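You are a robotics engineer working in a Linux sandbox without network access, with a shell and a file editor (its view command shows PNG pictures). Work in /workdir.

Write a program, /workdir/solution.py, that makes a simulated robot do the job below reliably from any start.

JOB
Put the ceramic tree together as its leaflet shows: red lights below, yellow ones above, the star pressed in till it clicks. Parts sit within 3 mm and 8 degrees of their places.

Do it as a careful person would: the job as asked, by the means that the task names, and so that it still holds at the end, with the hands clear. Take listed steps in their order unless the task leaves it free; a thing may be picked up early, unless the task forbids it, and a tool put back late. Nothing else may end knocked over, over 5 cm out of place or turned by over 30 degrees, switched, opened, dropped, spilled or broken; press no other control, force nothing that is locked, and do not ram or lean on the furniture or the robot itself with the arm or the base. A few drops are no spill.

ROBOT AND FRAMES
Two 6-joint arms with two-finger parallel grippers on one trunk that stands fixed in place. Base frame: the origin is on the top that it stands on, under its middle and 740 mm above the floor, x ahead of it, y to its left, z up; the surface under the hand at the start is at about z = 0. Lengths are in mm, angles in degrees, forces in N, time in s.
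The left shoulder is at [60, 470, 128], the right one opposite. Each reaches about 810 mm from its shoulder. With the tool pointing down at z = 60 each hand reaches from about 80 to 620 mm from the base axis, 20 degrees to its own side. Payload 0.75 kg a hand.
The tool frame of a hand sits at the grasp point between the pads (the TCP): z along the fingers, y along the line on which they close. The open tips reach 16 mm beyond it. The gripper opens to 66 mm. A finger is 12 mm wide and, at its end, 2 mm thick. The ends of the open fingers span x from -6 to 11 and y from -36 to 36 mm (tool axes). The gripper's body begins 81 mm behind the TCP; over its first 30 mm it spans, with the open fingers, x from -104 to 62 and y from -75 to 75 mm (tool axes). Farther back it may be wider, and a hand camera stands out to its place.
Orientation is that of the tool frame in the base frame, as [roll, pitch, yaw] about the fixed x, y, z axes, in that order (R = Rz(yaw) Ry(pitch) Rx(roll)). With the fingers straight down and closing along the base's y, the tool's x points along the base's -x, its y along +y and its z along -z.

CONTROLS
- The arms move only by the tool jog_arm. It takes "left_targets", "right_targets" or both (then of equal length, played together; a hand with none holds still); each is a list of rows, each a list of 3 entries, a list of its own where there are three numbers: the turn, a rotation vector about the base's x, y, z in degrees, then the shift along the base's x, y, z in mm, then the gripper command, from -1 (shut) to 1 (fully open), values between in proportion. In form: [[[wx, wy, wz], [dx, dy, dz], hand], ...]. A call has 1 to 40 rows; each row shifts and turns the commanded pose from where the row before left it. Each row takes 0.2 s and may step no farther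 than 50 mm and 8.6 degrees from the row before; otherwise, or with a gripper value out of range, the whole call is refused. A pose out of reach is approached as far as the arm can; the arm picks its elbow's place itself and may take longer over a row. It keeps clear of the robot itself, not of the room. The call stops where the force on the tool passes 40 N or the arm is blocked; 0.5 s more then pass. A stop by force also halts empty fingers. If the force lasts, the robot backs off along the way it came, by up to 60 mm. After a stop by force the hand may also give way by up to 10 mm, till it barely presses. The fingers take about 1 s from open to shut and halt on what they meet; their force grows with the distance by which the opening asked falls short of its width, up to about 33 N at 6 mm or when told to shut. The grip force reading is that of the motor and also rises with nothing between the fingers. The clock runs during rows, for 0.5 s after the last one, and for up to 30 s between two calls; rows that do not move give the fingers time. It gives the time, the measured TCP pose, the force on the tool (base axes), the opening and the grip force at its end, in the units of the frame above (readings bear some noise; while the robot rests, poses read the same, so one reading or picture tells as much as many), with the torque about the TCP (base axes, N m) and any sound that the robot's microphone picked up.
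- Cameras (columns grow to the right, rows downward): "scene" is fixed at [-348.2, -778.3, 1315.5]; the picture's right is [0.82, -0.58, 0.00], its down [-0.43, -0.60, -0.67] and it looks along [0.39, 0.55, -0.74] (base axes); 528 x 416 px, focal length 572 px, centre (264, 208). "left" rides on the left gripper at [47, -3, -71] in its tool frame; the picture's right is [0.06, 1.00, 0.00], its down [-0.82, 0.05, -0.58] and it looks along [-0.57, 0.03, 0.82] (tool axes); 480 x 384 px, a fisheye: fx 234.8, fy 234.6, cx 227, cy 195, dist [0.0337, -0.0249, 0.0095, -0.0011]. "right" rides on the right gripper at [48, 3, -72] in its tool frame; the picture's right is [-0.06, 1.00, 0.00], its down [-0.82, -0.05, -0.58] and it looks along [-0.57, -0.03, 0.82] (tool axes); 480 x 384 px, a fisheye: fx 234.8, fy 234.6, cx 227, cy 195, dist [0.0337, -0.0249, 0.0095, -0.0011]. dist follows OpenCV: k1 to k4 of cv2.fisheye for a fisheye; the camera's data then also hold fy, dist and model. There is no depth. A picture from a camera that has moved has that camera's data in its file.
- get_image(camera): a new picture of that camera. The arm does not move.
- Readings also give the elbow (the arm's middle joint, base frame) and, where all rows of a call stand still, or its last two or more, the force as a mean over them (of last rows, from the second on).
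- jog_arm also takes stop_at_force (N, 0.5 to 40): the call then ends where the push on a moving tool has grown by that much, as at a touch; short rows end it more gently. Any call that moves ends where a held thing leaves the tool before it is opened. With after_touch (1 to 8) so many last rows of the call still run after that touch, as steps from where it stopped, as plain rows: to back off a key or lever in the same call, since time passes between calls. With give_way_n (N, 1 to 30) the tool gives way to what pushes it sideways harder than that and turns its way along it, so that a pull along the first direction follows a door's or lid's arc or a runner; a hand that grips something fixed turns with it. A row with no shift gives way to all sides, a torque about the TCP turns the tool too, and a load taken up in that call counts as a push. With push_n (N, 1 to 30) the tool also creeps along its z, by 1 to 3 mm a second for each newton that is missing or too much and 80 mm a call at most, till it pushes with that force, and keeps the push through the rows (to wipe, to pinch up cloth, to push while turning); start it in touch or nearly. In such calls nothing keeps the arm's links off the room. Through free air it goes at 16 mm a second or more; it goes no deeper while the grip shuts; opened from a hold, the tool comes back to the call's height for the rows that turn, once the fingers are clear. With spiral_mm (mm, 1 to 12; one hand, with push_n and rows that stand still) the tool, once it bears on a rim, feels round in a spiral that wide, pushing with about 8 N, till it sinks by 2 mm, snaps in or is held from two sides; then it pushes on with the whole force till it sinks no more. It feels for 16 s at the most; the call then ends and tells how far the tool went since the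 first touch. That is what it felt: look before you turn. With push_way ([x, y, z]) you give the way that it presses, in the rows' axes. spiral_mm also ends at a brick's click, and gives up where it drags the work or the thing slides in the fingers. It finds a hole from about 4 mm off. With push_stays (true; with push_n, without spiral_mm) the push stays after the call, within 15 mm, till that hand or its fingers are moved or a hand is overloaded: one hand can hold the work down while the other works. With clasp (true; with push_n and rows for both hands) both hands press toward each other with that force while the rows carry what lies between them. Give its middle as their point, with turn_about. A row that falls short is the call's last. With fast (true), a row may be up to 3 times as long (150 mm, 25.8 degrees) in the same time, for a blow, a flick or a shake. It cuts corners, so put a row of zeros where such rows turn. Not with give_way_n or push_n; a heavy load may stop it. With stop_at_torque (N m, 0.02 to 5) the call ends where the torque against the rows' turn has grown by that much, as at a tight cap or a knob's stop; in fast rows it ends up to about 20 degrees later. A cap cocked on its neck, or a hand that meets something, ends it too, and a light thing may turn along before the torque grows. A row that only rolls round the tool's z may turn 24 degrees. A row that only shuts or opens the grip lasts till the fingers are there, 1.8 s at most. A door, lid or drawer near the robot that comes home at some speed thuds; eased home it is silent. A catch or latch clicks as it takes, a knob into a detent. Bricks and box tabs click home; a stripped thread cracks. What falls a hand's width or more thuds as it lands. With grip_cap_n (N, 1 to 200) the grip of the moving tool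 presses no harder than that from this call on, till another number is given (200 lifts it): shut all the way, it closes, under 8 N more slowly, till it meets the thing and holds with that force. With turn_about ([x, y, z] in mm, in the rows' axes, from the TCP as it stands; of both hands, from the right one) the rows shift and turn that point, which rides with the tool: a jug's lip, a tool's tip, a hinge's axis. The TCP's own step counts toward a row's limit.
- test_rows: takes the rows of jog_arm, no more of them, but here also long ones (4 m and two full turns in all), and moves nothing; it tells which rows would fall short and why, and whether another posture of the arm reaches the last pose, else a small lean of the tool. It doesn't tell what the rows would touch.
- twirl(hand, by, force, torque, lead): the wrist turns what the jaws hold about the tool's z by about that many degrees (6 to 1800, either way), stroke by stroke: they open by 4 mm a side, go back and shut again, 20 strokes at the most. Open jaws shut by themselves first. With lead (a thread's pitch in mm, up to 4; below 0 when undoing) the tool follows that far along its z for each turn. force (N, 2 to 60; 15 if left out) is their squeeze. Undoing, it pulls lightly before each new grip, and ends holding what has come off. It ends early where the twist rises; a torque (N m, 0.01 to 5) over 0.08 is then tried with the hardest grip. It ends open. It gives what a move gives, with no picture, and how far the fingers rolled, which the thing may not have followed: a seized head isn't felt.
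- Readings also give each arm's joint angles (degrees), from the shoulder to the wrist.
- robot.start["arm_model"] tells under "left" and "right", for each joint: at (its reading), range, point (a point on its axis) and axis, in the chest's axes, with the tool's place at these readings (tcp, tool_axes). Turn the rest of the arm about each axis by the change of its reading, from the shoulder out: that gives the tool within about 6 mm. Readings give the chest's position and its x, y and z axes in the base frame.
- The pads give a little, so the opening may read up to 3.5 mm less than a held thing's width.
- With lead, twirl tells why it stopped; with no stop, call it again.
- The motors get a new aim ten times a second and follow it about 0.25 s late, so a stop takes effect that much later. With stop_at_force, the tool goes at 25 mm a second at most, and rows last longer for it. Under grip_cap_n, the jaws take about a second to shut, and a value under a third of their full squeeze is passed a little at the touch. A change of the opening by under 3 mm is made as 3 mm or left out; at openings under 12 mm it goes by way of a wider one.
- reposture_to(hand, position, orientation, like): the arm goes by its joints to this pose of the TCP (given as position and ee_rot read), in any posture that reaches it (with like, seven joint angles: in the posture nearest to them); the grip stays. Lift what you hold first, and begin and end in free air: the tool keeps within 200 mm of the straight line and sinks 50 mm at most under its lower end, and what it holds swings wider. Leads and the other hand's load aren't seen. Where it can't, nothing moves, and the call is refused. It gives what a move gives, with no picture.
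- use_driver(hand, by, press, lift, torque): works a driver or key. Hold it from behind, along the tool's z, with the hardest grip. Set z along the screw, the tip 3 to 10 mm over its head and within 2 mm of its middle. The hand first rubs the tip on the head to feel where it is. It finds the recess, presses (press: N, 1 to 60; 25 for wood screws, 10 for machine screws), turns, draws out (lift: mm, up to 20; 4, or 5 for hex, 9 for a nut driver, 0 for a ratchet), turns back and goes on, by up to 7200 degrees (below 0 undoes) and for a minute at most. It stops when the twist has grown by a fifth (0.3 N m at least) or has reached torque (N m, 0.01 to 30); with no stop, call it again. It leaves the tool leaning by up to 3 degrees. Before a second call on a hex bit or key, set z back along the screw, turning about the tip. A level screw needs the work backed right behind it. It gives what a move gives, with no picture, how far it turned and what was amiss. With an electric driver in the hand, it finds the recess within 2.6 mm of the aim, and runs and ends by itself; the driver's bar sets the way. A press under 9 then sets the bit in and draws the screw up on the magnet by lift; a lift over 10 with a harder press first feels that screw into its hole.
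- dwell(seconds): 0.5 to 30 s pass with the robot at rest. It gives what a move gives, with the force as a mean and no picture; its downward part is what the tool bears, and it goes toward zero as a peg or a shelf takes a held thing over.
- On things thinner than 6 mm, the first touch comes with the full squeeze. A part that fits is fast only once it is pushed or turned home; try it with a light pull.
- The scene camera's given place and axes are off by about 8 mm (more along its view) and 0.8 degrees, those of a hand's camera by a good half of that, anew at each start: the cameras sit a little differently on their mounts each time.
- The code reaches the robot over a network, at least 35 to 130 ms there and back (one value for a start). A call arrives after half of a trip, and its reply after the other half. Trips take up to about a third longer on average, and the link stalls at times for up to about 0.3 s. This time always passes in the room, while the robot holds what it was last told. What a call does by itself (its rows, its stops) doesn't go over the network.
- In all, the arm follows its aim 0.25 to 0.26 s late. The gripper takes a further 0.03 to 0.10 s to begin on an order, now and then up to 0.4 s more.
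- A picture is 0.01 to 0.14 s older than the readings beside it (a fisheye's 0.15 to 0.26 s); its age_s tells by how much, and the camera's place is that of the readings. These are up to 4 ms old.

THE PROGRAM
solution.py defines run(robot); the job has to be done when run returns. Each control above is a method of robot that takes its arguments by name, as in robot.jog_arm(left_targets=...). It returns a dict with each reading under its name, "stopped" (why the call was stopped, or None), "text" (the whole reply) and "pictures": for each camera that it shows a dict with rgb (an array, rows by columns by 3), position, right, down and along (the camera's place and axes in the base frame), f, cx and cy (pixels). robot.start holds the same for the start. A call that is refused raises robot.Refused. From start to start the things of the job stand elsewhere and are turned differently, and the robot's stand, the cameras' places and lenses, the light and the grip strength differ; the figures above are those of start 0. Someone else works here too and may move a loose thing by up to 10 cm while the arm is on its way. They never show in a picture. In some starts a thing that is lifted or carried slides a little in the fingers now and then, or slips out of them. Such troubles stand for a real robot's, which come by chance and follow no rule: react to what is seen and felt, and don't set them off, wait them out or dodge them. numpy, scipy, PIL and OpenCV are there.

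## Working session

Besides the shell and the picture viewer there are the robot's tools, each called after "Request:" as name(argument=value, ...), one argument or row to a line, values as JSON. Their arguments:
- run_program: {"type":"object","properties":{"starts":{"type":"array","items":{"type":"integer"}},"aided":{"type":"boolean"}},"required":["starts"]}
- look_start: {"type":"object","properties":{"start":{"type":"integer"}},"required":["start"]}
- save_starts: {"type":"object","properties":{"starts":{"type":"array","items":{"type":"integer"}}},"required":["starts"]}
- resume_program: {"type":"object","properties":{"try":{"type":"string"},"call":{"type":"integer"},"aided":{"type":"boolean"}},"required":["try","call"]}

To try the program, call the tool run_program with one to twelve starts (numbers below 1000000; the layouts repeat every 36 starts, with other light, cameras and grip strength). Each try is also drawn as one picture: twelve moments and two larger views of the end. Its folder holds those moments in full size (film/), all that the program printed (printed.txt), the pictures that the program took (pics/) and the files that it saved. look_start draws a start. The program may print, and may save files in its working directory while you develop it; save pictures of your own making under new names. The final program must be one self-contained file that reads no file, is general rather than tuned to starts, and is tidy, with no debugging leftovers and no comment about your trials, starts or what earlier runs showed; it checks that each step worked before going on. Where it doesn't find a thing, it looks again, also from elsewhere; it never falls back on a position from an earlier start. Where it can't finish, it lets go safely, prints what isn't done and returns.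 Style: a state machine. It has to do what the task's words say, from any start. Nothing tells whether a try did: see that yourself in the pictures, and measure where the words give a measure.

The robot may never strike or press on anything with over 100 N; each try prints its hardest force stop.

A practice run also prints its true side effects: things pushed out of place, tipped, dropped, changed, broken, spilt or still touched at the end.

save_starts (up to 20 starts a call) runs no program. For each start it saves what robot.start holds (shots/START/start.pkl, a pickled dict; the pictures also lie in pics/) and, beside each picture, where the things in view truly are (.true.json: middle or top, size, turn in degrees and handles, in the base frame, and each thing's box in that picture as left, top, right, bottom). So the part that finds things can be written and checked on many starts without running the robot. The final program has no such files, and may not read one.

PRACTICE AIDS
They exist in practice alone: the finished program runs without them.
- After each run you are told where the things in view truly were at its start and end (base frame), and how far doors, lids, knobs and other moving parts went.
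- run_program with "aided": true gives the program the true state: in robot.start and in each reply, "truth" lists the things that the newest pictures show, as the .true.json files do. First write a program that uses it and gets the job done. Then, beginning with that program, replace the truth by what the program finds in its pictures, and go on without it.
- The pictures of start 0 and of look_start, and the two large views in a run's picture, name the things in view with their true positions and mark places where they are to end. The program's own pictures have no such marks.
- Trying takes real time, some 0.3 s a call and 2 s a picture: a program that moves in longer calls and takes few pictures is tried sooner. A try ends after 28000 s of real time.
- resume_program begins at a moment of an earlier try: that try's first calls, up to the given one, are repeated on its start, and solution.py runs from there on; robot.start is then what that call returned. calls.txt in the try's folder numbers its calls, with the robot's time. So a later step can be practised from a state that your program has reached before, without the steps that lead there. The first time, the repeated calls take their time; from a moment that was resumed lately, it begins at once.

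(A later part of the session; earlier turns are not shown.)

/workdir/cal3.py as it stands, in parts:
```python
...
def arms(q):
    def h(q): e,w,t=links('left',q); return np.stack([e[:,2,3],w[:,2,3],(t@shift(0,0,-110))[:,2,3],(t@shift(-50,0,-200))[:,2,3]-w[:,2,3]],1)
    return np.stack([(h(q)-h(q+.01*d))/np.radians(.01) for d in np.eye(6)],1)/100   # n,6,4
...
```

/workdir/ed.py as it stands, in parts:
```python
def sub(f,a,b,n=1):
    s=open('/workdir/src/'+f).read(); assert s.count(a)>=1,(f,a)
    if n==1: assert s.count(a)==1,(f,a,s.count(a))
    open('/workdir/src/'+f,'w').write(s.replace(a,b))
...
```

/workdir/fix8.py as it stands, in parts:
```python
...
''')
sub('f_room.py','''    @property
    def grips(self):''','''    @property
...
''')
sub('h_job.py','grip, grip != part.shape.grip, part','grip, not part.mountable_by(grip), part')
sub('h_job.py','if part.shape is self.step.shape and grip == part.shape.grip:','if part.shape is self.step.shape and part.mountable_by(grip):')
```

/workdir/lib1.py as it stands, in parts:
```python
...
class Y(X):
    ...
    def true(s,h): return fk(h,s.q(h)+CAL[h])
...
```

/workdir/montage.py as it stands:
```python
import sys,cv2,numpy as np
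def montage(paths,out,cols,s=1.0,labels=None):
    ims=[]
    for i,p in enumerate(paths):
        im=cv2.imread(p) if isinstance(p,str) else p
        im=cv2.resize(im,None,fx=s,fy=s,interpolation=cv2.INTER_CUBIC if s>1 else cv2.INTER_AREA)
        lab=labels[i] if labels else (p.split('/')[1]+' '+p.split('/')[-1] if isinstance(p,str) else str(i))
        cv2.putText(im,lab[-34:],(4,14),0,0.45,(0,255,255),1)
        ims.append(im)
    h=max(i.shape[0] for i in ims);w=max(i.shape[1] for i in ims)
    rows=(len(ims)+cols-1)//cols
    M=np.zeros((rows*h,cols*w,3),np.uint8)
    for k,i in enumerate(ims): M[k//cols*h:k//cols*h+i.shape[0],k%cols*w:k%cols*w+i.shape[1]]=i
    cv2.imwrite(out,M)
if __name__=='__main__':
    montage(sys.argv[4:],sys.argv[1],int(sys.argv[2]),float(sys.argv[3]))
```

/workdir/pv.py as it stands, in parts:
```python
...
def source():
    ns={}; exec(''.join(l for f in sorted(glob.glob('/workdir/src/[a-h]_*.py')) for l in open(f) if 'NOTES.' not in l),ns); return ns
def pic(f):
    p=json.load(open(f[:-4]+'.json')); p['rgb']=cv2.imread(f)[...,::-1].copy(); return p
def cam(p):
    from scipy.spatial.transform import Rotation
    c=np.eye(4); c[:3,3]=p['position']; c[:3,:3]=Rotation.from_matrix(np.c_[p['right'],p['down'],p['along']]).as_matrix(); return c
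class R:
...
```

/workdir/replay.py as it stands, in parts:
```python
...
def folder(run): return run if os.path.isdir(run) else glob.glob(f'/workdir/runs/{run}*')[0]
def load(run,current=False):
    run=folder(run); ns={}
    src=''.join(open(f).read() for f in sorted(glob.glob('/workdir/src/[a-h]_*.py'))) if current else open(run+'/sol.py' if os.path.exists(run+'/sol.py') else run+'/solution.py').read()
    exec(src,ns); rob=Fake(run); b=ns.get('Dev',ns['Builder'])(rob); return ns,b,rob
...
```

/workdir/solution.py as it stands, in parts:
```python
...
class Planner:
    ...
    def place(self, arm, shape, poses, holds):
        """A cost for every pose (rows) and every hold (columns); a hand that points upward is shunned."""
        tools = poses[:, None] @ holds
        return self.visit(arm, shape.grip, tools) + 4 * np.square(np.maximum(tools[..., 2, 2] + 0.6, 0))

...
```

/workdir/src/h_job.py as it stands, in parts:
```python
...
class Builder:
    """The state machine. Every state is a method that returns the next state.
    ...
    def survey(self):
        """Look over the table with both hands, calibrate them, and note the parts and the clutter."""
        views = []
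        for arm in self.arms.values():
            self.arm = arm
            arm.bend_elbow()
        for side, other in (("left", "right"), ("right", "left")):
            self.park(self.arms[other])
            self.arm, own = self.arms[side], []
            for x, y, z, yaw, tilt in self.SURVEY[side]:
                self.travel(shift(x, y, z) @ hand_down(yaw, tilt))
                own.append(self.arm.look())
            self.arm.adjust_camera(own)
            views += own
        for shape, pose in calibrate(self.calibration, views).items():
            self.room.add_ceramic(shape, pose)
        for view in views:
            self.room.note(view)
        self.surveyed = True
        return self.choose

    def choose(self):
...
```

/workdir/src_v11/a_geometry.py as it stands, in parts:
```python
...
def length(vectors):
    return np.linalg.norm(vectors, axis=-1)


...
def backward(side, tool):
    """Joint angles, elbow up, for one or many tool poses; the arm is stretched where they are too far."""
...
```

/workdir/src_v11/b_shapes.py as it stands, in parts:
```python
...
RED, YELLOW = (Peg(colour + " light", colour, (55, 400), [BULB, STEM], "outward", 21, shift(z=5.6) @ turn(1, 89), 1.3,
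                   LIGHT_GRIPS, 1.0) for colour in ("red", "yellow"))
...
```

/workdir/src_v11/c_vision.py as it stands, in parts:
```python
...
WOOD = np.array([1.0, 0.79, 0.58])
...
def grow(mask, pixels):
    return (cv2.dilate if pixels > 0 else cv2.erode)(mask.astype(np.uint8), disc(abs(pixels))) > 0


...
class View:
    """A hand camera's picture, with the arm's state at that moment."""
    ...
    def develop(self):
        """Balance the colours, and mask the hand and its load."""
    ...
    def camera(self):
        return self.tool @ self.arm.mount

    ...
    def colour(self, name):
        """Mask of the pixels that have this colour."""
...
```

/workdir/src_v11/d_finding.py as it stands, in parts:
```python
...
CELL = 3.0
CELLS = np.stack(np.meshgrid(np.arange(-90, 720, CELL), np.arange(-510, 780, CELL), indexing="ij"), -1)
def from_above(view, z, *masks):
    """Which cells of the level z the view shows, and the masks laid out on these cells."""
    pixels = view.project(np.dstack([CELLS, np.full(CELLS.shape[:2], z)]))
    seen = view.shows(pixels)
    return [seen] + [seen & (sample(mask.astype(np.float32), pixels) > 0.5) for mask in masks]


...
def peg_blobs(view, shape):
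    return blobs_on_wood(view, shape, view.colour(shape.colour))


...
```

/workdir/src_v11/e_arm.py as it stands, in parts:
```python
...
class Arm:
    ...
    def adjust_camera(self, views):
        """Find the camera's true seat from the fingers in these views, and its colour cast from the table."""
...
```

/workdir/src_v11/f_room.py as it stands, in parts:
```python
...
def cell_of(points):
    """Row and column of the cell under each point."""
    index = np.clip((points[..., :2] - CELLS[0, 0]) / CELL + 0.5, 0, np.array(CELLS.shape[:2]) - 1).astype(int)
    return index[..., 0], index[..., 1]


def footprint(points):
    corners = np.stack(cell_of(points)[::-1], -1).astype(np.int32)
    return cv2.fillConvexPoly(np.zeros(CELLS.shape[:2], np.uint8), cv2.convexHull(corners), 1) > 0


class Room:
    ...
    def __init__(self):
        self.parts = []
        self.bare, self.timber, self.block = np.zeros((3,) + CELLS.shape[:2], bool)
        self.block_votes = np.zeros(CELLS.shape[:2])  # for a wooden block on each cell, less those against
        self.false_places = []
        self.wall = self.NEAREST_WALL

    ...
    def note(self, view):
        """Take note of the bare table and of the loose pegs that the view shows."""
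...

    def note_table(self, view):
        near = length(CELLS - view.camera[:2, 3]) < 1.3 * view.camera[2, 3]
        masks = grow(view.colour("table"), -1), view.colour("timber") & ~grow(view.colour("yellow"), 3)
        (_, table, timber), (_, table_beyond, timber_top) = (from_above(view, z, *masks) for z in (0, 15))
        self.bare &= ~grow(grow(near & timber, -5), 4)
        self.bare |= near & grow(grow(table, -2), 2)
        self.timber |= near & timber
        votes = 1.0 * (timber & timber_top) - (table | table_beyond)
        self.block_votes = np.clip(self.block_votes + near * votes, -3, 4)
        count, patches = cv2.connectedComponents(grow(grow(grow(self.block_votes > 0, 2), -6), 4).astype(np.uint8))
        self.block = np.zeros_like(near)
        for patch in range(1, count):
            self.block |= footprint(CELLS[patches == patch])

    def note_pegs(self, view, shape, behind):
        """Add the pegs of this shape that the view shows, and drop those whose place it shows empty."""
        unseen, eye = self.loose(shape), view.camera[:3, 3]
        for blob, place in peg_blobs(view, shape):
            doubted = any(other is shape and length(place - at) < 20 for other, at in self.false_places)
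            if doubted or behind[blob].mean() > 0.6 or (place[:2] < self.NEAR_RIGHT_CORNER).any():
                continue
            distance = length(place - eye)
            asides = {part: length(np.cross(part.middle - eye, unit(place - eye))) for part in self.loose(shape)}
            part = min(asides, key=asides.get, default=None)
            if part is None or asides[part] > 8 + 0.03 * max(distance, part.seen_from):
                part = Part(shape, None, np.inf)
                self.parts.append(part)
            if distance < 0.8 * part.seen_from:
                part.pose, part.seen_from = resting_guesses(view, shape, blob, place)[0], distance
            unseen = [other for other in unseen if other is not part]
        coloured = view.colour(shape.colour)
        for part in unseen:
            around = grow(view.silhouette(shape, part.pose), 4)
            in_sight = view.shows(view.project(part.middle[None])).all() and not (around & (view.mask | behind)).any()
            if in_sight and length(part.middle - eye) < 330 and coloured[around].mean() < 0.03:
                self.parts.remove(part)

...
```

View /workdir/runs/045_start335/film.png

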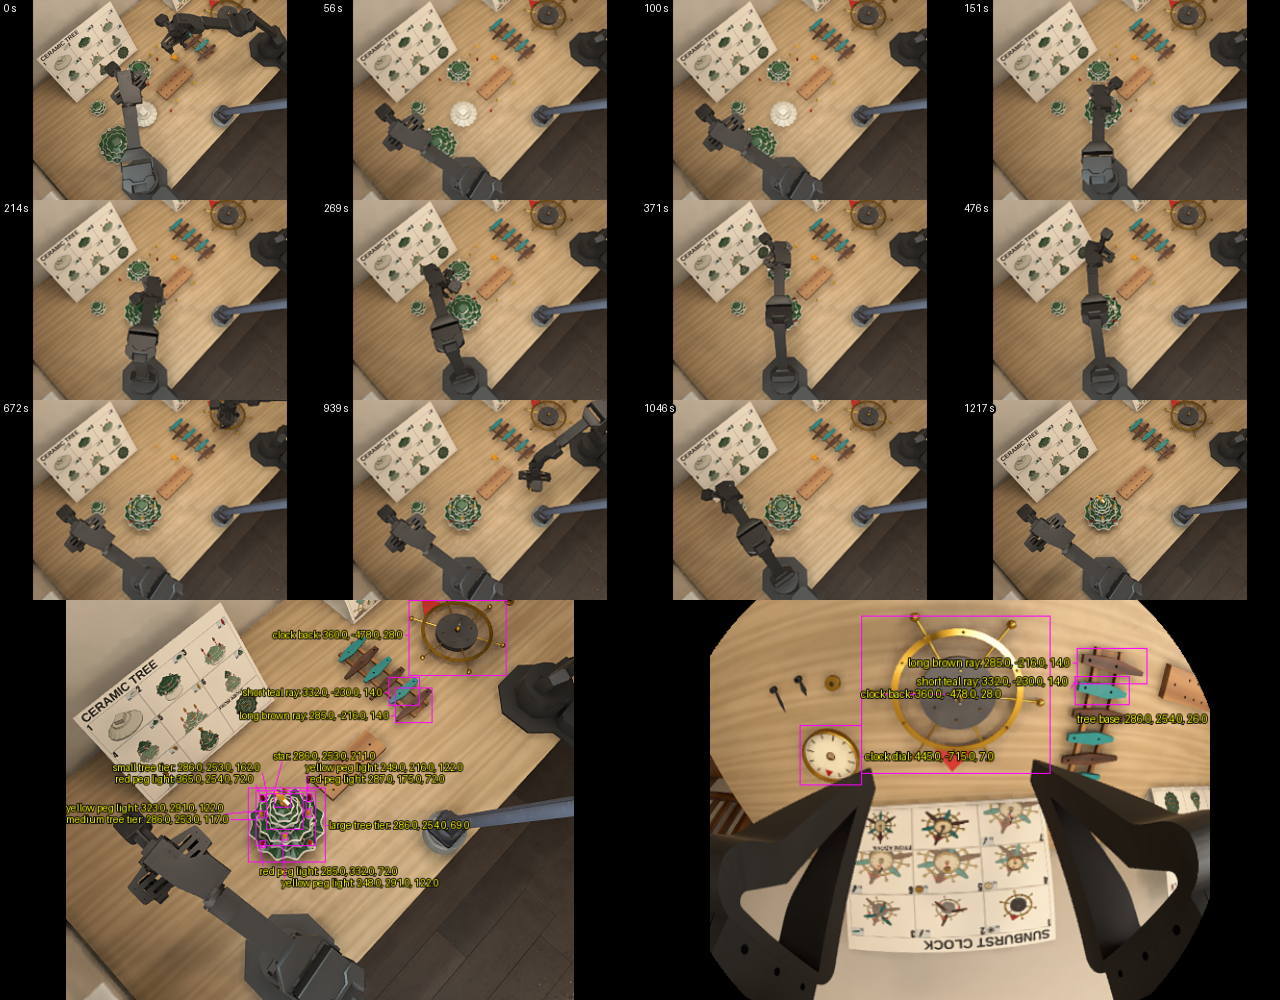

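```bash
cd /workdir && cat > sheet.py <<'E'
import sys,glob,cv2,numpy as np
d=sys.argv[1]; t=[]
for k in sys.argv[2:]:
    p=glob.glob(f'runs/{d}/pics/{int(k):03d}_*.png')[0]
    im=cv2.imread(p); cv2.putText(im,p.split('/')[-1][:5],(5,25),0,0.8,(0,0,255),2); t.append(im)
while len(t)%4: t.append(0*t[0])
cv2.imwrite('tmp/a.png',np.vstack([np.hstack(t[i:i+4]) for i in range(0,len(t),4)]))
E
python3 sheet.py 045_start335 361 363 419 426 431 442 462 466 471 473 488 490
```

```text
(no output)
```

View /workdir/tmp/a.png

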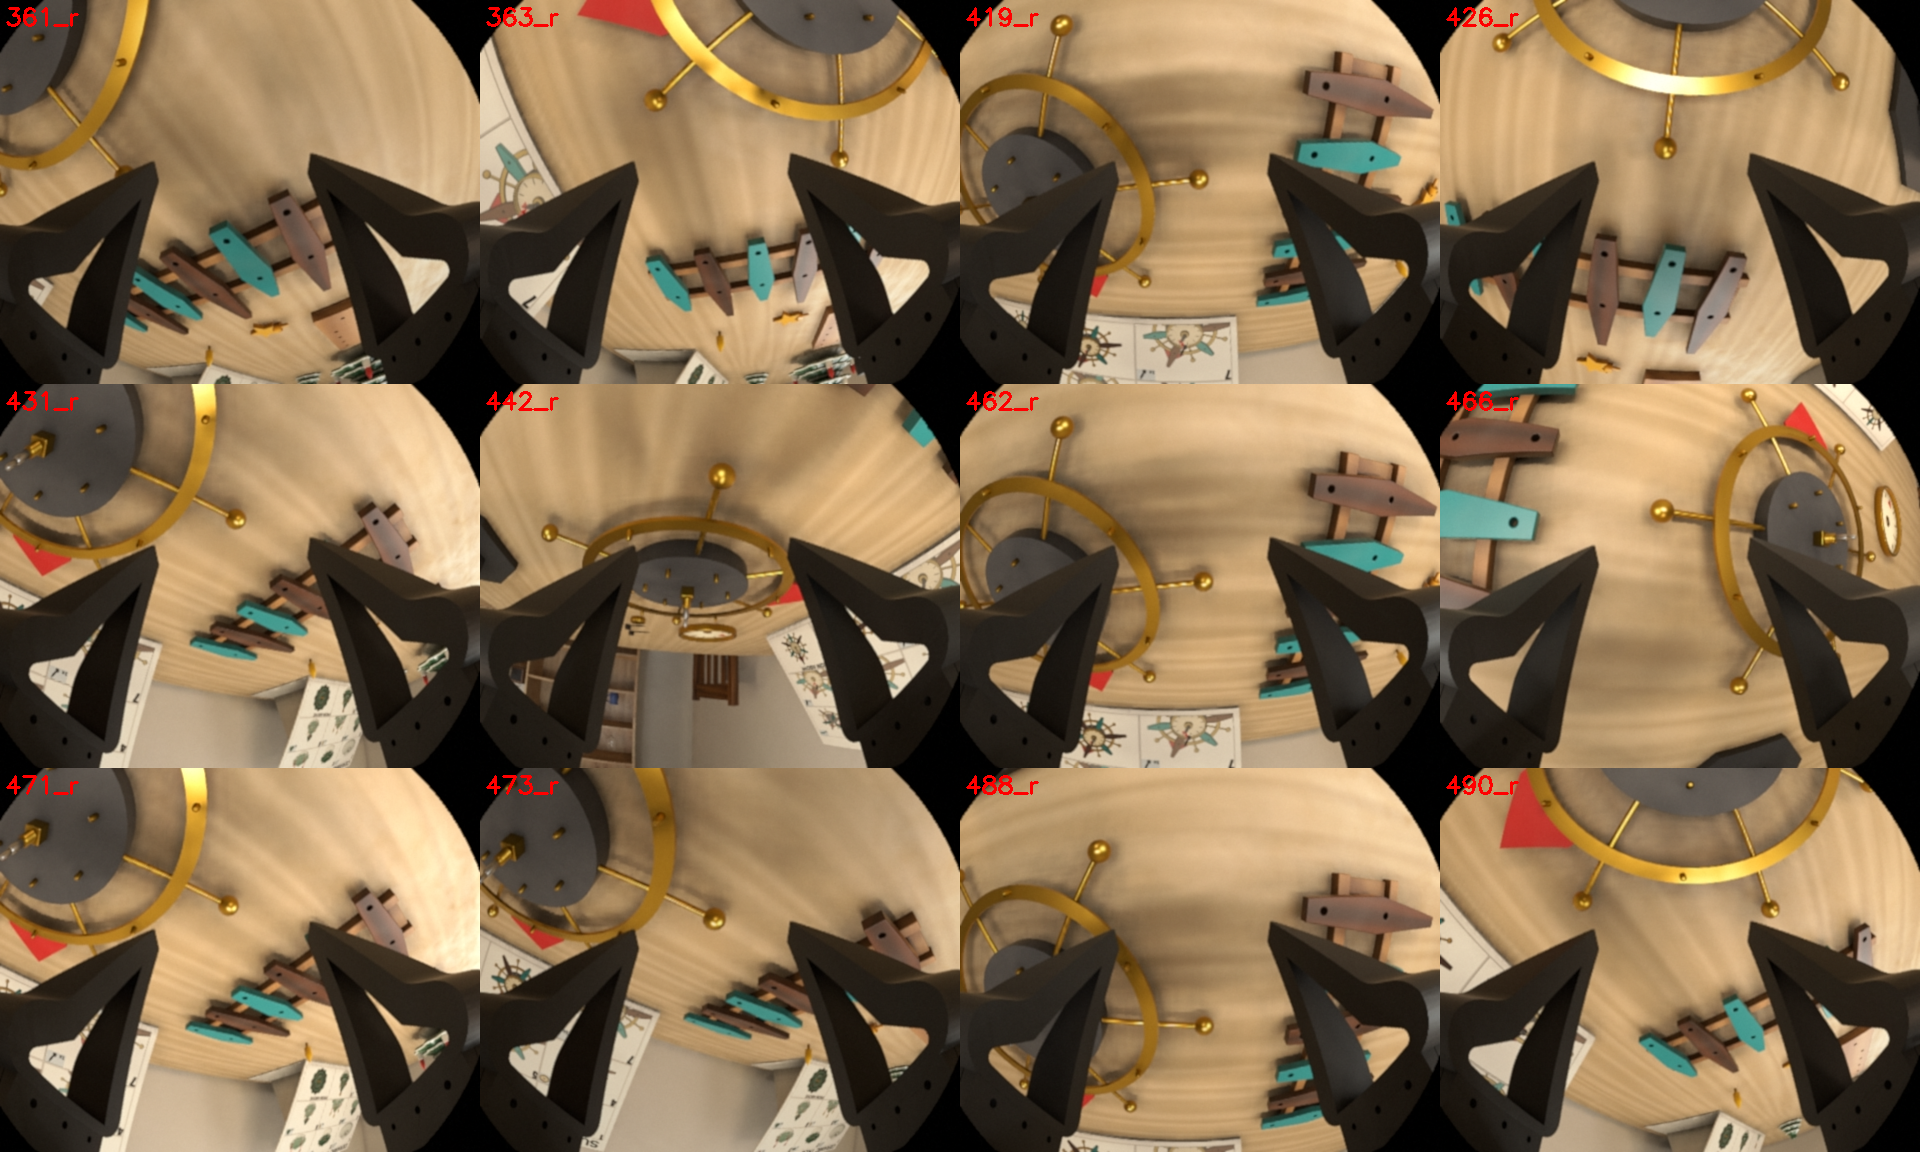

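```bash
cd /workdir && cat pv.py; cat dev.py | head -30; python3 -c "
import json;print(json.load(open('runs/045_start335/pics/419_right.json')))"; sed -n 150,160p src/b_shapes.py
```

```text
"""rebuild the survey of a run from its pics/"""
import json,glob,sys,os,pickle,numpy as np,cv2
from replay import *
def source():
    ns={}; exec(''.join(l for f in sorted(glob.glob('/workdir/src/[a-h]_*.py')) for l in open(f) if 'NOTES.' not in l),ns); return ns
def pic(f):
    p=json.load(open(f[:-4]+'.json')); p['rgb']=cv2.imread(f)[...,::-1].copy(); return p
def cam(p):
    from scipy.spatial.transform import Rotation
    c=np.eye(4); c[:3,3]=p['position']; c[:3,:3]=Rotation.from_matrix(np.c_[p['right'],p['down'],p['along']]).as_matrix(); return c
class R:
    class Refused(Exception): pass
def rebuild(ns,run,like):
    """like: a recorded run with the same start"""
    rob=R(); rob.start=pickle.load(open(folder(like)+'/rec.pkl','rb'))[0]
    b=ns['Builder'](rob); given={s:a.mount.copy() for s,a in b.arms.items()}
    def view(f,opening=66.0):
        side='left' if 'left' in os.path.basename(f) else 'right'; p=pic(f); arm=b.arms[side]
        arm.joints=ns['backward'](side,cam(p)@np.linalg.inv(given[side])); arm.opening=opening
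        return ns['View'](arm,p['rgb'])
    files=[f for f in sorted(glob.glob(folder(run)+'/pics/*.png')) if not os.path.basename(f).startswith('000')]
    views=[view(f) for f in files[:10]]
    for s,a in b.arms.items(): a.adjust_camera([v for v in views if v.arm is a])
    return b,views,files,view,given
if __name__=='__main__':
    ns=source()
    for run,like in zip(sys.argv[1::2],sys.argv[2::2]):
        b,views,files,view,given=rebuild(ns,run,like)
        old=b.calibration.add_sighting
        def add(side,joints,index,in_tool,info):
            k=[i for i,v in enumerate(views) if v.joints is joints][0]
            P=b.calibration.tool_at(side,joints)@in_tool
            print('  view',k,side,'landmark',index,P[:3,3].round(1),'lean %.1f'%ns['lean'](P),'yaw %.1f'%ns['heading'](P[:,0])); old(side,joints,index,in_tool,info)
        b.calibration.add_sighting=add
        print(run); out=ns['calibrate'](b.calibration,views)
        for s,a in b.arms.items(): print(s,'mount',ns['twist'](np.linalg.inv(given[s])@a.mount).round(1),'errors',b.calibration.errors[s].round(1))
        print({k.name:v[:2,3].round(1).tolist() for k,v in out.items()})
"""offline helpers"""
import pickle,glob,sys,os
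from scipy.optimize import least_squares
for f in sorted(glob.glob('/workdir/src/[a-h]_*.py')): exec(open(f).read())
from montage import montage
np.set_printoptions(precision=2,suppress=True,linewidth=200)
def readpose(r,h):
    M=shift(*r[h+'_position']); M[:3,:3]=Rotation.from_euler('xyz',r[h+'_ee_rot'],degrees=True).as_matrix(); return M
def campose(p):
    R=np.c_[p['right'],p['down'],p['along']]; u,_,v=np.linalg.svd(R); M=shift(*p['position']); M[:3,:3]=u@v; return M
def canvas(v,s=2): return cv2.resize(np.ascontiguousarray(np.clip(v.rgb,0,255).astype(np.uint8)[...,::-1]),None,fx=s,fy=s,interpolation=cv2.INTER_CUBIC)
def dots(im,uv,s=2,col=(255,0,255),r=1):
    for u in np.asarray(uv).reshape(-1,2):
        if np.all(np.abs(u)<2000): cv2.circle(im,tuple(np.round(((u+.5)*s-.5)*8).astype(int).tolist()),int(r*8),col,-1,cv2.LINE_AA,3)
def drawfit(f,s=2,im=None,col=(255,0,255),crop=None):
    im=canvas(f.view,s) if im is None else im
    P,_=f.shape.edges(inverse(f.in_camera)[:3,3]); u=f.view.lens.project(carry(f.in_camera,P)); dots(im,u,s,col)
    if crop:
        c=np.clip(u.mean(0),crop,[480-crop,384-crop]).astype(int); im=im[(c[1]-crop)*s:(c[1]+crop)*s,(c[0]-crop)*s:(c[0]+crop)*s]
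    return im
NOTES=[]
{'position': [271.0, -349.6, 151.2], 'right': [0.058, 0.9983, -0.0069], 'down': [0.8291, -0.0444, 0.5574], 'along': [0.5561, -0.038, -0.8302], 'f': 234.8, 'cx': 227.0, 'cy': 195.0, 'fy': 234.6, 'dist': [0.0337, -0.0249, 0.0095, -0.0011], 'model': 'fisheye', 'age_s': 0.169}
MEDIUM = Scalloped("medium tier", 12, [(0.5, 64.7, 58.95, 7.4), (0, 44.05, 40.3, 20.7), (0.5, 35.4, 33.2, 35.65)],
                   (21, 46, 61), 132, sockets=ring(53.7, 25.5, 4, 45))
SMALL = Scalloped("small tier", 8, [(0, 38.55, 35.5, 8.2), (0.5, 32.0, 29.35, 21.2), (0, 21.95, 20.65, 36.0)],
                  (10, 48, 60), 118, sockets=np.array([[0, 0, 59.4]]))
LIGHT_GRIPS = [Grip(11, 11, 12.5, 15, (0, 0, 19))] + [Grip(38.2, 14, 0, 0, (0, y, 19), 90) for y in (-2.5, 2.5)]
STAR_GRIPS = [Grip(42.8, 12, 30, 180, tuple(carry(shift(z=34.3) @ turn(1, angle), (0, 0, 6.9))), angle)
              for angle in range(0, 360, 72)]
RED, YELLOW = (Peg(colour + " light", colour, (55, 400), [BULB, STEM], "outward", 21, shift(z=5.6) @ turn(1, 89), 1.3,
                   LIGHT_GRIPS, 1.0) for colour in ("red", "yellow"))
STAR = Peg("star", "yellow", (400, 1200), [lathe((6.55, 10), (6.55, 18.2)), STEM] + star_points(22.5, 10.2, 6.5, 34.3),
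           "either", 32, shift(z=8.4) @ turn(1, 94) @ turn(2, 90), 1.8, STAR_GRIPS, 2.3)
```

```bash
cd /workdir && export OMP_NUM_THREADS=1 OPENBLAS_NUM_THREADS=1 && cat replay.py | head -50; cat b1.py
```

```text
"""replay a recorded run offline: ns,b,rob=load(run); rob.hook(name,kw,reply)"""
import pickle,cv2,numpy as np,sys,os,glob
from montage import montage
np.set_printoptions(precision=2,suppress=True,linewidth=200)
class End(Exception): pass
class Fake:
    class Refused(Exception): pass
    def __init__(s,run):
        s.start,s.log=pickle.load(open(run+'/rec.pkl','rb')); s.i=0; s.truth=None; s.stop=10**9
    def __getattr__(s,name):
        def call(**kw):
            if s.i>=min(len(s.log),s.stop): raise End()
            n,k,r=s.log[s.i]; s.i+=1
            if n!=name: print('diverged at',s.i,n,name); raise End()
            if isinstance(r,str): raise s.Refused(r)
            r=dict(r)
            if r.get('pictures'): r['pictures']={c:dict(p,rgb=cv2.imdecode(p['rgb'],1)) for c,p in r['pictures'].items()}; s.truth=r.get('truth')
            return r
        return call
def folder(run): return run if os.path.isdir(run) else glob.glob(f'/workdir/runs/{run}*')[0]
def load(run,current=False):
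    run=folder(run); ns={}
    src=''.join(open(f).read() for f in sorted(glob.glob('/workdir/src/[a-h]_*.py'))) if current else open(run+'/sol.py' if os.path.exists(run+'/sol.py') else run+'/solution.py').read()
    exec(src,ns); rob=Fake(run); b=ns.get('Dev',ns['Builder'])(rob); return ns,b,rob
def play(b):
    try: b.run()
    except End: pass
def record_views(run):
    """every look with the builder's state"""
    ns,b,rob=load(run); V=[]; old=b.look
    def look(*a,**k):
        load=b.arm.load; before=load and load.in_hand
        v=old(*a,**k); v.call=rob.i; v.truth=rob.truth; v.step=b.step; v.load=load and load.shape; v.before=before; v.in_hand=load and load.in_hand
        v.parts=[(p.shape,p.pose.copy(),p.mounted) for p in b.room.parts if p.in_hand is None]; v.by=sys._getframe(1).f_code.co_name; V.append(v); return v
    b.look=look; play(b); return ns,b,rob,V
def canvas(v,s=2): return cv2.resize(np.ascontiguousarray(np.clip(v.rgb,0,255).astype(np.uint8)[...,::-1]),None,fx=s,fy=s,interpolation=cv2.INTER_CUBIC)
def dots(im,uv,s=2,col=(255,0,255),r=1):
    for u in np.asarray(uv).reshape(-1,2):
        if np.all(np.abs(u)<2000): cv2.circle(im,tuple(np.round(((u+.5)*s-.5)*8).astype(int).tolist()),int(r*8),col,-1,cv2.LINE_AA,3)
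def outline(ns,v,im,shape,pose,s,col=(255,0,255)):
    P,_=shape.edges((np.linalg.inv(pose)@v.camera)[:3,3]); dots(im,v.project(ns['carry'](pose,P)),s,col)
def show(ns,v,s=3,r=70,c=None,marks=True):
    im=canvas(v,s)
    if v.load and marks: outline(ns,v,im,v.load,v.arm.tool_at(v.joints)@v.in_hand,s,(255,255,0))
    if marks:
        for sh,p,m in v.parts:
            if np.linalg.norm(p[:3,3]-v.camera[:3,3])<330 and (sh is v.step.carrier or not hasattr(sh,'rims') or sh is v.step.shape): outline(ns,v,im,sh,p,s)
    if r:
        c=np.clip((227,205) if c is None else c,r,[480-r,384-r]).astype(int); im=im[(c[1]-r)*s:(c[1]+r)*s,(c[0]-r)*s:(c[0]+r)*s]
    return np.ascontiguousarray(im)
"""b1.py run r call...: pictures with overlays"""
from cache import *
G={'NOTES':[]}; exec(''.join(open(f).read() for f in sorted(glob.glob('src/[a-h]_*.py'))),G)
run=sys.argv[1]; calls=list(map(int,sys.argv[3:])); r=int(sys.argv[2]); ims=[]; L=[]
for v in get(run,G,lambda d:d['call'] in calls):
    im=show(G,v,(3 if r<80 else 2) if r else 1,r,(227,190)); ims.append(im); L.append(str(v.call))
    if v.load: print(v.call,v.by,G['twist'](v.before).round(1),G['twist'](v.in_hand).round(1))
montage(ims,'tmp/a.png',3,1,L)
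```

```bash
cd /workdir && export OMP_NUM_THREADS=1 OPENBLAS_NUM_THREADS=1 && cat cache.py && cat > k1.py <<'E'
"""brass pieces in the right-hand views of a clean run"""
from pv import *
ns=source(); globals().update({k:v for k,v in ns.items() if not k.startswith('__')})
def pieces(view,hidden=False):
    near=length(CELLS-view.camera[:2,3])<1.3*view.camera[2,3]
    _,yellow=from_above(view,17,view.colour('yellow')&~hidden)
    n,lab,st,mid=cv2.connectedComponentsWithStats(grow(yellow&near,1).astype(np.uint8))
    return [(round(np.hypot(*st[i,2:4])*CELL),int((yellow&(lab==i)).sum()*9),CELLS[lab==i]) for i in range(1,n)]
if __name__=='__main__':
    run=sys.argv[1]; rob=R(); rob.start=pickle.load(open(f'shots/{int(run[-3:])%36}/start.pkl','rb')); b=Builder(rob)
    given={s:a.mount.copy() for s,a in b.arms.items()}
    def view(f):
        side='left' if 'left' in os.path.basename(f) else 'right'; p=pic(f); arm=b.arms[side]
        arm.joints=backward(side,cam(p)@np.linalg.inv(given[side])); arm.opening=66.; return View(arm,p['rgb'])
    files=[f for f in sorted(glob.glob(folder(run)+'/pics/*.png')) if not os.path.basename(f).startswith('000')]
    views=[view(f) for f in files[:11]]
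    for s,a in b.arms.items(): a.adjust_camera([v for v in views if v.arm is a])
    for f in files:
        if 'right' in f:
            v=view(f); P=[p for p in pieces(v) if p[0]>60]
            print(os.path.basename(f),v.camera[:3,3].round(),[(e,a,c.mean(0).round().tolist()) for e,a,c in P],'| blobs',[pl.round().tolist() for _,pl in peg_blobs(v,YELLOW) if pl[1]<-200])
E
python3 k1.py 045_start335
```

```text
"""views of a run: get(run, globals(), keep); python3 cache.py run makes views.pkl by replay"""
from replay import *
import io,contextlib
from types import SimpleNamespace as NS
NAMES={'base':'tree base','large tier':'large tree tier','medium tier':'medium tree tier','small tier':'small tree tier','red light':'red peg light','yellow light':'yellow peg light','star':'star'}
def make(run,last):
    ns,b,rob=load(run); rob.stop=last; out=[]; old=b.look
    def look(*a,**k):
        load=b.arm.load; before=load and load.in_hand; arm=b.arm; by=sys._getframe(1).f_code.co_name
        try: return old(*a,**k)
        finally: out.append(dict(call=rob.i,by=by,side=arm.side,joints=arm.joints,opening=arm.opening,load=load and load.shape.name,before=before,in_hand=load and load.in_hand,
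            step=b.steps.index(b.step),parts=[(p.shape.name,p.pose.copy(),p.mounted) for p in b.room.parts if p.in_hand is None]))
    b.look=look
    with contextlib.redirect_stdout(io.StringIO()): play(b)
    pickle.dump(dict(views=out,errors=b.calibration.errors,arms={s:(a.mount,a.white_balance) for s,a in b.arms.items()},room=(b.room.bare,b.room.timber)),open(folder(run)+'/views.pkl','wb'))
def get(run,G,keep=lambda d:True):
    D=pickle.load(open(folder(run)+'/views.pkl','rb')); start,log=pickle.load(open(folder(run)+'/rec.pkl','rb')); cal=G['Calibration'](); cal.errors=D['errors']; arms={}
    SH={G[k].name:G[k] for k in 'BASE LARGE MEDIUM SMALL RED YELLOW STAR'.split()}; steps=G['leaflet_steps']()
    for s,(m,w) in D['arms'].items(): a=arms[s]=G['Arm'](NS(start=start),s,cal); a.mount,a.white_balance=m,w
    for d in D['views']:
        if not keep(d): continue
        a=arms[d['side']]; a.joints,a.opening=d['joints'],d['opening']; a.load=d['load'] and NS(shape=SH[d['load']],in_hand=d['in_hand']); r=log[d['call']-1][2]
        v=G['View'](a,cv2.imdecode(r['pictures'][d['side']]['rgb'],1)); v.run=run; v.truth=r.get('truth'); v.room=D.get('room')
        for k in 'call by before in_hand'.split(): setattr(v,k,d[k])
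        v.load=d['load'] and SH[d['load']]; v.step=steps[d['step']]; v.parts=[(SH[n],p,m) for n,p,m in d['parts']]; yield v
def true_of(v,shape,c):
    ts=[t for t in v.truth or [] if t['name']==NAMES[shape.name]]
    return min(ts,key=lambda t:np.linalg.norm(np.array(t['centre'])-c)) if ts else None
if __name__=='__main__': make(sys.argv[1],int(sys.argv[2]))
028_right.png [ 342. -160.  347.] [] | blobs []
032_right.png [ 217. -130.  355.] [(239, 3195, [350.0, -435.0])] | blobs []
034_right.png [ 291. -131.  326.] [(157, 1422, [415.0, -438.0])] | blobs []
037_right.png [ 270. -105.  318.] [] | blobs []
361_right.png [ 268. -374.  136.] [(166, 1800, [355.0, -401.0])] | blobs [[454.0, -413.0, 17.0]]
363_right.png [ 437. -437.  152.] [(218, 2052, [371.0, -403.0])] | blobs [[451.0, -424.0, 17.0], [356.0, -352.0, 17.0]]
365_right.png [ 395. -366.  159.] [(207, 2367, [302.0, -424.0])] | blobs [[418.0, -412.0, 17.0], [242.0, -547.0, 17.0], [242.0, -417.0, 17.0]]
419_right.png [ 267. -353.  151.] [(266, 3582, [341.0, -420.0])] | blobs [[237.0, -423.0, 17.0], [350.0, -573.0, 17.0], [343.0, -350.0, 17.0]]
421_right.png [ 440. -280.  168.] [(262, 3411, [388.0, -409.0])] | blobs [[475.0, -524.0, 17.0]]
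424_right.png [ 383. -466.  188.] [(201, 2277, [300.0, -426.0]), (126, 1476, [443.0, -440.0])] | blobs [[240.0, -424.0, 17.0], [350.0, -352.0, 17.0]]
426_right.png [ 359. -374.  152.] [(142, 1422, [276.0, -432.0]), (79, 639, [416.0, -411.0])] | blobs [[353.0, -412.0, 17.0], [463.0, -409.0, 17.0], [350.0, -353.0, 17.0]]
431_right.png [ 283. -409.  144.] [(238, 3042, [391.0, -419.0])] | blobs []
434_right.png [ 457. -351.  160.] [(259, 3285, [378.0, -417.0])] | blobs [[468.0, -405.0, 17.0], [354.0, -350.0, 17.0], [244.0, -422.0, 17.0]]
436_right.png [ 373. -240.  183.] [(164, 1827, [379.0, -393.0])] | blobs [[414.0, -436.0, 17.0], [368.0, -580.0, 17.0]]
438_right.png [ 381. -512.  167.] [(122, 1188, [278.0, -444.0]), (141, 1701, [430.0, -417.0])] | blobs [[245.0, -423.0, 17.0], [351.0, -348.0, 17.0]]
442_right.png [ 324. -277.  108.] [(147, 1764, [344.0, -387.0])] | blobs [[239.0, -421.0, 17.0], [308.0, -571.0, 17.0], [464.0, -525.0, 17.0], [361.0, -592.0, 17.0], [306.0, -632.0, 17.0]]
462_right.png [ 256. -354.  146.] [(250, 3348, [329.0, -419.0])] | blobs [[237.0, -423.0, 17.0], [343.0, -351.0, 17.0]]
466_right.png [ 320. -316.  140.] [(226, 2763, [355.0, -407.0])] | blobs [[467.0, -410.0, 17.0], [244.0, -425.0, 17.0]]
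471_right.png [ 279. -408.  143.] [(227, 2925, [388.0, -415.0])] | blobs []
473_right.png [ 255. -393.  110.] [(125, 1197, [340.0, -400.0])] | blobs []
488_right.png [ 259. -349.  148.] [(127, 1440, [266.0, -455.0]), (168, 1899, [371.0, -400.0])] | blobs [[352.0, -406.0, 17.0], [357.0, -349.0, 17.0]]
490_right.png [ 399. -438.  163.] [(113, 1107, [317.0, -392.0]), (141, 1611, [437.0, -448.0])] | blobs [[363.0, -350.0, 17.0]]
492_right.png [ 367. -234.  185.] [(165, 1566, [315.0, -393.0])] | blobs [[240.0, -400.0, 17.0], [463.0, -418.0, 17.0]]
494_right.png [303. -82. 133.] [(68, 819, [378.0, -85.0])] | blobs []
496_right.png [413.  26. 152.] [(66, 909, [391.0, -73.0])] | blobs []
498_right.png [510. -76. 173.] [(71, 873, [393.0, -80.0])] | blobs [[469.0, -417.0, 17.0], [366.0, -344.0, 17.0]]
502_right.png [ 366. -245.  158.] [(70, 936, [385.0, -97.0])] | blobs []
504_right.png [ 559. -213.  141.] [] | blobs []
506_right.png [ 497. -157.  135.] [(67, 639, [396.0, -93.0])] | blobs []
508_right.png [435. -89. 128.] [] | blobs []
519_right.png [438. -89. 122.] [(82, 864, [549.0, -39.0])] | blobs []
521_right.png [ 183. -126.  127.] [(68, 630, [103.0, -38.0])] | blobs []
618_right.png [ 387. -180.  149.] [(70, 837, [389.0, -92.0])] | blobs []
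620_right.png [470. -82. 121.] [(73, 864, [396.0, -82.0])] | blobs []
631_right.png [470. -80. 120.] [(111, 2448, [352.0, -80.0])] | blobs []
635_right.png [292. 181. 333.] [(308, 19989, [304.0, 522.0])] | blobs []
638_right.png [288. 180. 310.] [(282, 16992, [295.0, 495.0])] | blobs []
647_right.png [287. 176. 291.] [(263, 15381, [299.0, 479.0])] | blobs []
648_right.png [287. 176. 291.] [(263, 15345, [299.0, 478.0])] | blobs []
652_right.png [287. 176. 287.] [(257, 15147, [299.0, 478.0])] | blobs []
656_right.png [288. 176. 337.] [(161, 5148, [292.0, 381.0])] | blobs []/workdir/k1.py:6: DeprecationWarning: Bitwise inversion '~' on bool is deprecated and will be removed in Python 3.16. This returns the bitwise inversion of the underlying int object and is usually not what you expect from negating a bool. Use the 'not' operator for boolean negation or ~int(x) if you really want the bitwise inversion of the underlying int.
  _,yellow=from_above(view,17,view.colour('yellow')&~hidden)
```

```bash
cd /workdir && export OMP_NUM_THREADS=1 OPENBLAS_NUM_THREADS=1 && cat > k2.py <<'E'
"""brass pieces in the survey views of clean runs"""
import warnings; warnings.simplefilter('ignore')
from k1 import *
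for run in sys.argv[1:]:
    rob=R(); rob.start=pickle.load(open(f'shots/{int(run[-3:])%36}/start.pkl','rb')); b=Builder(rob)
    given={s:a.mount.copy() for s,a in b.arms.items()}
    def view(f):
        side='left' if 'left' in os.path.basename(f) else 'right'; p=pic(f); arm=b.arms[side]
        arm.joints=backward(side,cam(p)@np.linalg.inv(given[side])); arm.opening=66.; return View(arm,p['rgb'])
    files=[f for f in sorted(glob.glob(folder(run)+'/pics/*.png')) if not os.path.basename(f).startswith('000')]
    views=[view(f) for f in files[:11]]
    for s,arm in b.arms.items():
        own=[v for v in views if v.arm is arm]
        wood=np.concatenate([v.raw[:150][~v.mask[:150]] for v in own])+1.0; wood=wood[wood[:,0]>60]; bl=wood[:,2]/wood[:,0]
        arm.white_balance=180*WOOD/np.median(wood[bl<np.percentile(bl,70)],0)
        for v in own: v.develop()
    cy=[t['centre'][1] for f in glob.glob(f'shots/{int(run[-3:])%36}/pics/*.true.json') for t in json.load(open(f))['things'] if t['name']=='clock back']
    P=[p for v in views for p in pieces(v)]; cy=cy[0] if cy else min(p[2][:,1].mean() for p in P)-100
    ring=[p for p in P if p[2][:,1].mean()<cy+190]; other=[p for p in P if p[2][:,1].mean()>=cy+190]
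    print(run[-3:],'clock y',round(cy),'ring',sorted(p[0] for p in ring)[-3:],'top y',max([p[2][:,1].max() for p in ring if p[0]>130],default=None),'other',max(p[0] for p in other),flush=True)
E
R=$(cd runs; ls -d 043_* 044_* 045_*); python3 k2.py $(echo $R | cut -d' ' -f1-18) > tmp/p1.txt 2>&1 & python3 k2.py $(echo $R | cut -d' ' -f19-36) > tmp/p2.txt 2>&1; wait; cat tmp/p1.txt tmp/p2.txt | sort -k4 -n
```

```text
309 clock y -609 ring [23, 28, 139] top y -480.0 other 66
314 clock y -609 ring [22, 30] top y None other 60
317 clock y -609 ring [25, 174, 248] top y -360.0 other 64
331 clock y -608 ring [15, 30] top y None other 70
312 clock y -607 ring [31, 68] top y None other 60
316 clock y -606 ring [13, 22] top y None other 62
329 clock y -605 ring [28, 51] top y None other 72
325 clock y -604 ring [23, 117, 219] top y -402.0 other 66
326 clock y -604 ring [25, 178, 249] top y -354.0 other 68
311 clock y -603 ring [30, 110] top y None other 62
321 clock y -602 ring [30, 122] top y None other 67
332 clock y -602 ring [25, 76, 178] top y -465.0 other 66
328 clock y -600 ring [23, 126] top y None other 70
320 clock y -599 ring [32, 42, 194] top y -450.0 other 58
335 clock y -598 ring [25, 157, 241] top y -384.0 other 64
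313 clock y -597 ring [32, 66, 237] top y -387.0 other 59
323 clock y -595 ring [21] top y None other 68
333 clock y -583 ring [30] top y None other 75
334 clock y -582 ring [34] top y None other 64
318 clock y -578 ring [30, 98, 209] top y -438.0 other 66
324 clock y -563 ring [30, 123, 221] top y -420.0 other 66
301 clock y -560 ring [30, 143, 224] top y -420.0 other 66
300 clock y -530 ring [30, 79, 200] top y -447.0 other 57
304 clock y -530 ring [28, 81, 203] top y -438.0 other 62
322 clock y -505 ring [15] top y None other 60
303 clock y -480 ring [28, 136, 235] top y -408.0 other 71
305 clock y -480 ring [28, 186, 253] top y -363.0 other 66
330 clock y -480 ring [25, 98, 246] top y -375.0 other 55
306 clock y -430 ring [30, 176, 254] top y -351.0 other 66
319 clock y -430 ring [28, 229, 275] top y -333.0 other 62
310 clock y -401 ring [30, 30, 32] top y None other 66
302 clock y -395 ring [49, 62] top y None other 50
308 clock y -380 ring [58, 173, 308] top y -291.0 other 76
327 clock y -295 ring [32, 57, 60] top y None other 43
307 clock y -286 ring [39, 46, 46] top y None other 62
315 clock y -198 ring [64, 64, 64] top y None other 47
```

```bash
cd /workdir && export OMP_NUM_THREADS=1 OPENBLAS_NUM_THREADS=1 && cp solution.py solution_044_045.py && python3 - <<'E'
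from ed import *
sub('f_room.py','''        self.bare, self.timber, self.block = np.zeros((3,) + CELLS.shape[:2], bool)
''','''        self.bare, self.timber, self.block, self.near_brass = np.zeros((4,) + CELLS.shape[:2], bool)
''')
sub('f_room.py','''    def note_table(self, view):
        near = length(CELLS - view.camera[:2, 3]) < 1.3 * view.camera[2, 3]
''','''    def note_brass(self, view):
        """Take note of yellow things that are too large for a part of the tree: their knobs look like lights."""
        _, yellow = from_above(view, 17, view.colour("yellow"))
        _, patches, stats, _ = cv2.connectedComponentsWithStats(grow(yellow & cells_near(view), 1).astype(np.uint8))
        large = np.r_[False, CELL * length(stats[1:, 2:4]) > 150]
        self.near_brass |= grow(large[patches], 33)

    def note_table(self, view):
        near = cells_near(view)
''')
sub('f_room.py','''def footprint(points):''','''def cells_near(view):
    """The cells on which the view looks down steeply."""
    return length(CELLS - view.camera[:2, 3]) < 1.3 * view.camera[2, 3]


def footprint(points):''')
sub('f_room.py','''            if doubted or behind[blob].mean() > 0.6 or (place[:2] < self.NEAR_RIGHT_CORNER).any():
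''','''            foreign = (place[:2] < self.NEAR_RIGHT_CORNER).any() or self.near_brass[cell_of(place)]
            if doubted or foreign or behind[blob].mean() > 0.6:
''')
sub('h_job.py','''        for view in views:
            self.room.note(view)
''','''        for view in views:
            self.room.note_brass(view)
        for view in views:
            self.room.note(view)
''')
E
python3 - <<'E'
import json,glob,numpy as np
P=sorted(glob.glob('/workdir/runs/045_start326/pics/*.json'),key=lambda p:int(p.split('/')[-1].split('_')[0]))
for p in P[-52:]:
    d=json.load(open(p)); print(p.split('/')[-1][:5], np.round(d['position']).astype(int), end=' | ')
E
```

```text
692_l [533 119 211] | 694_l [465 104 141] | 696_l [316  55 168] | 698_l [265 -37 157] | 700_l [386 196 169] | 702_l [576 149 185] | 707_r [ 366 -113  146] | 709_r [283  29 165] | 712_r [512 -59 178] | 714_r [ 423 -223  131] | 717_r [168 -92 149] | 720_l [363 137 146] | 722_l [527 145 132] | 726_l [262  -3 156] | 728_l [509  53 239] | 731_l [201 130 153] | 733_l [163 170 244] | 735_l [ 71 254 243] | 737_l [-13 288 246] | 739_l [-162  288  245] | 741_l [-81 254 245] | 743_l [122  47 242] | 745_l [448 105 148] | 747_l [319   7 137] | 749_l [335 155 155] | 751_l [554 136 168] | 755_l [227 -51 192] | 757_l [310  17 147] | 759_l [470 117 130] | 762_l [244 -66 149] | 764_l [307 143 166] | 766_l [555 121 185] | 768_l [555 267 254] | 770_l [404  87 138] | 772_l [552  90 140] | 777_l [444  39 154] | 787_l [447  41 163] | 790_l [206  93  96] | 817_l [202  22 144] | 821_l [ 36 147 106] | 832_l [ 38 148 106] | 835_l [319 336 362] | 838_l [319 336 332] | 846_l [320 338 314] | 848_l [320 337 313] | 850_l [320 337 310] | 854_l [320 336 358] | 856_l [256 178 293] | 859_l [310 317 352] | 877_l [329 375 286] | 879_l [177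 362 228] | 881_l [203 188 231] | 
```

```bash
cd /workdir && ls runs/045_start326/pics | grep png | tail -66 | head -16 | tr '\n' ' '; python3 sheet.py 045_start326 692 694 696 720 722 745 757 759 770 772 777 787
```

```text
658_left.png 660_left.png 662_left.png 665_left.png 669_left.png 671_left.png 673_left.png 675_left.png 677_left.png 679_left.png 681_left.png 683_left.png 687_left.png 689_left.png 692_left.png 694_left.png 
```

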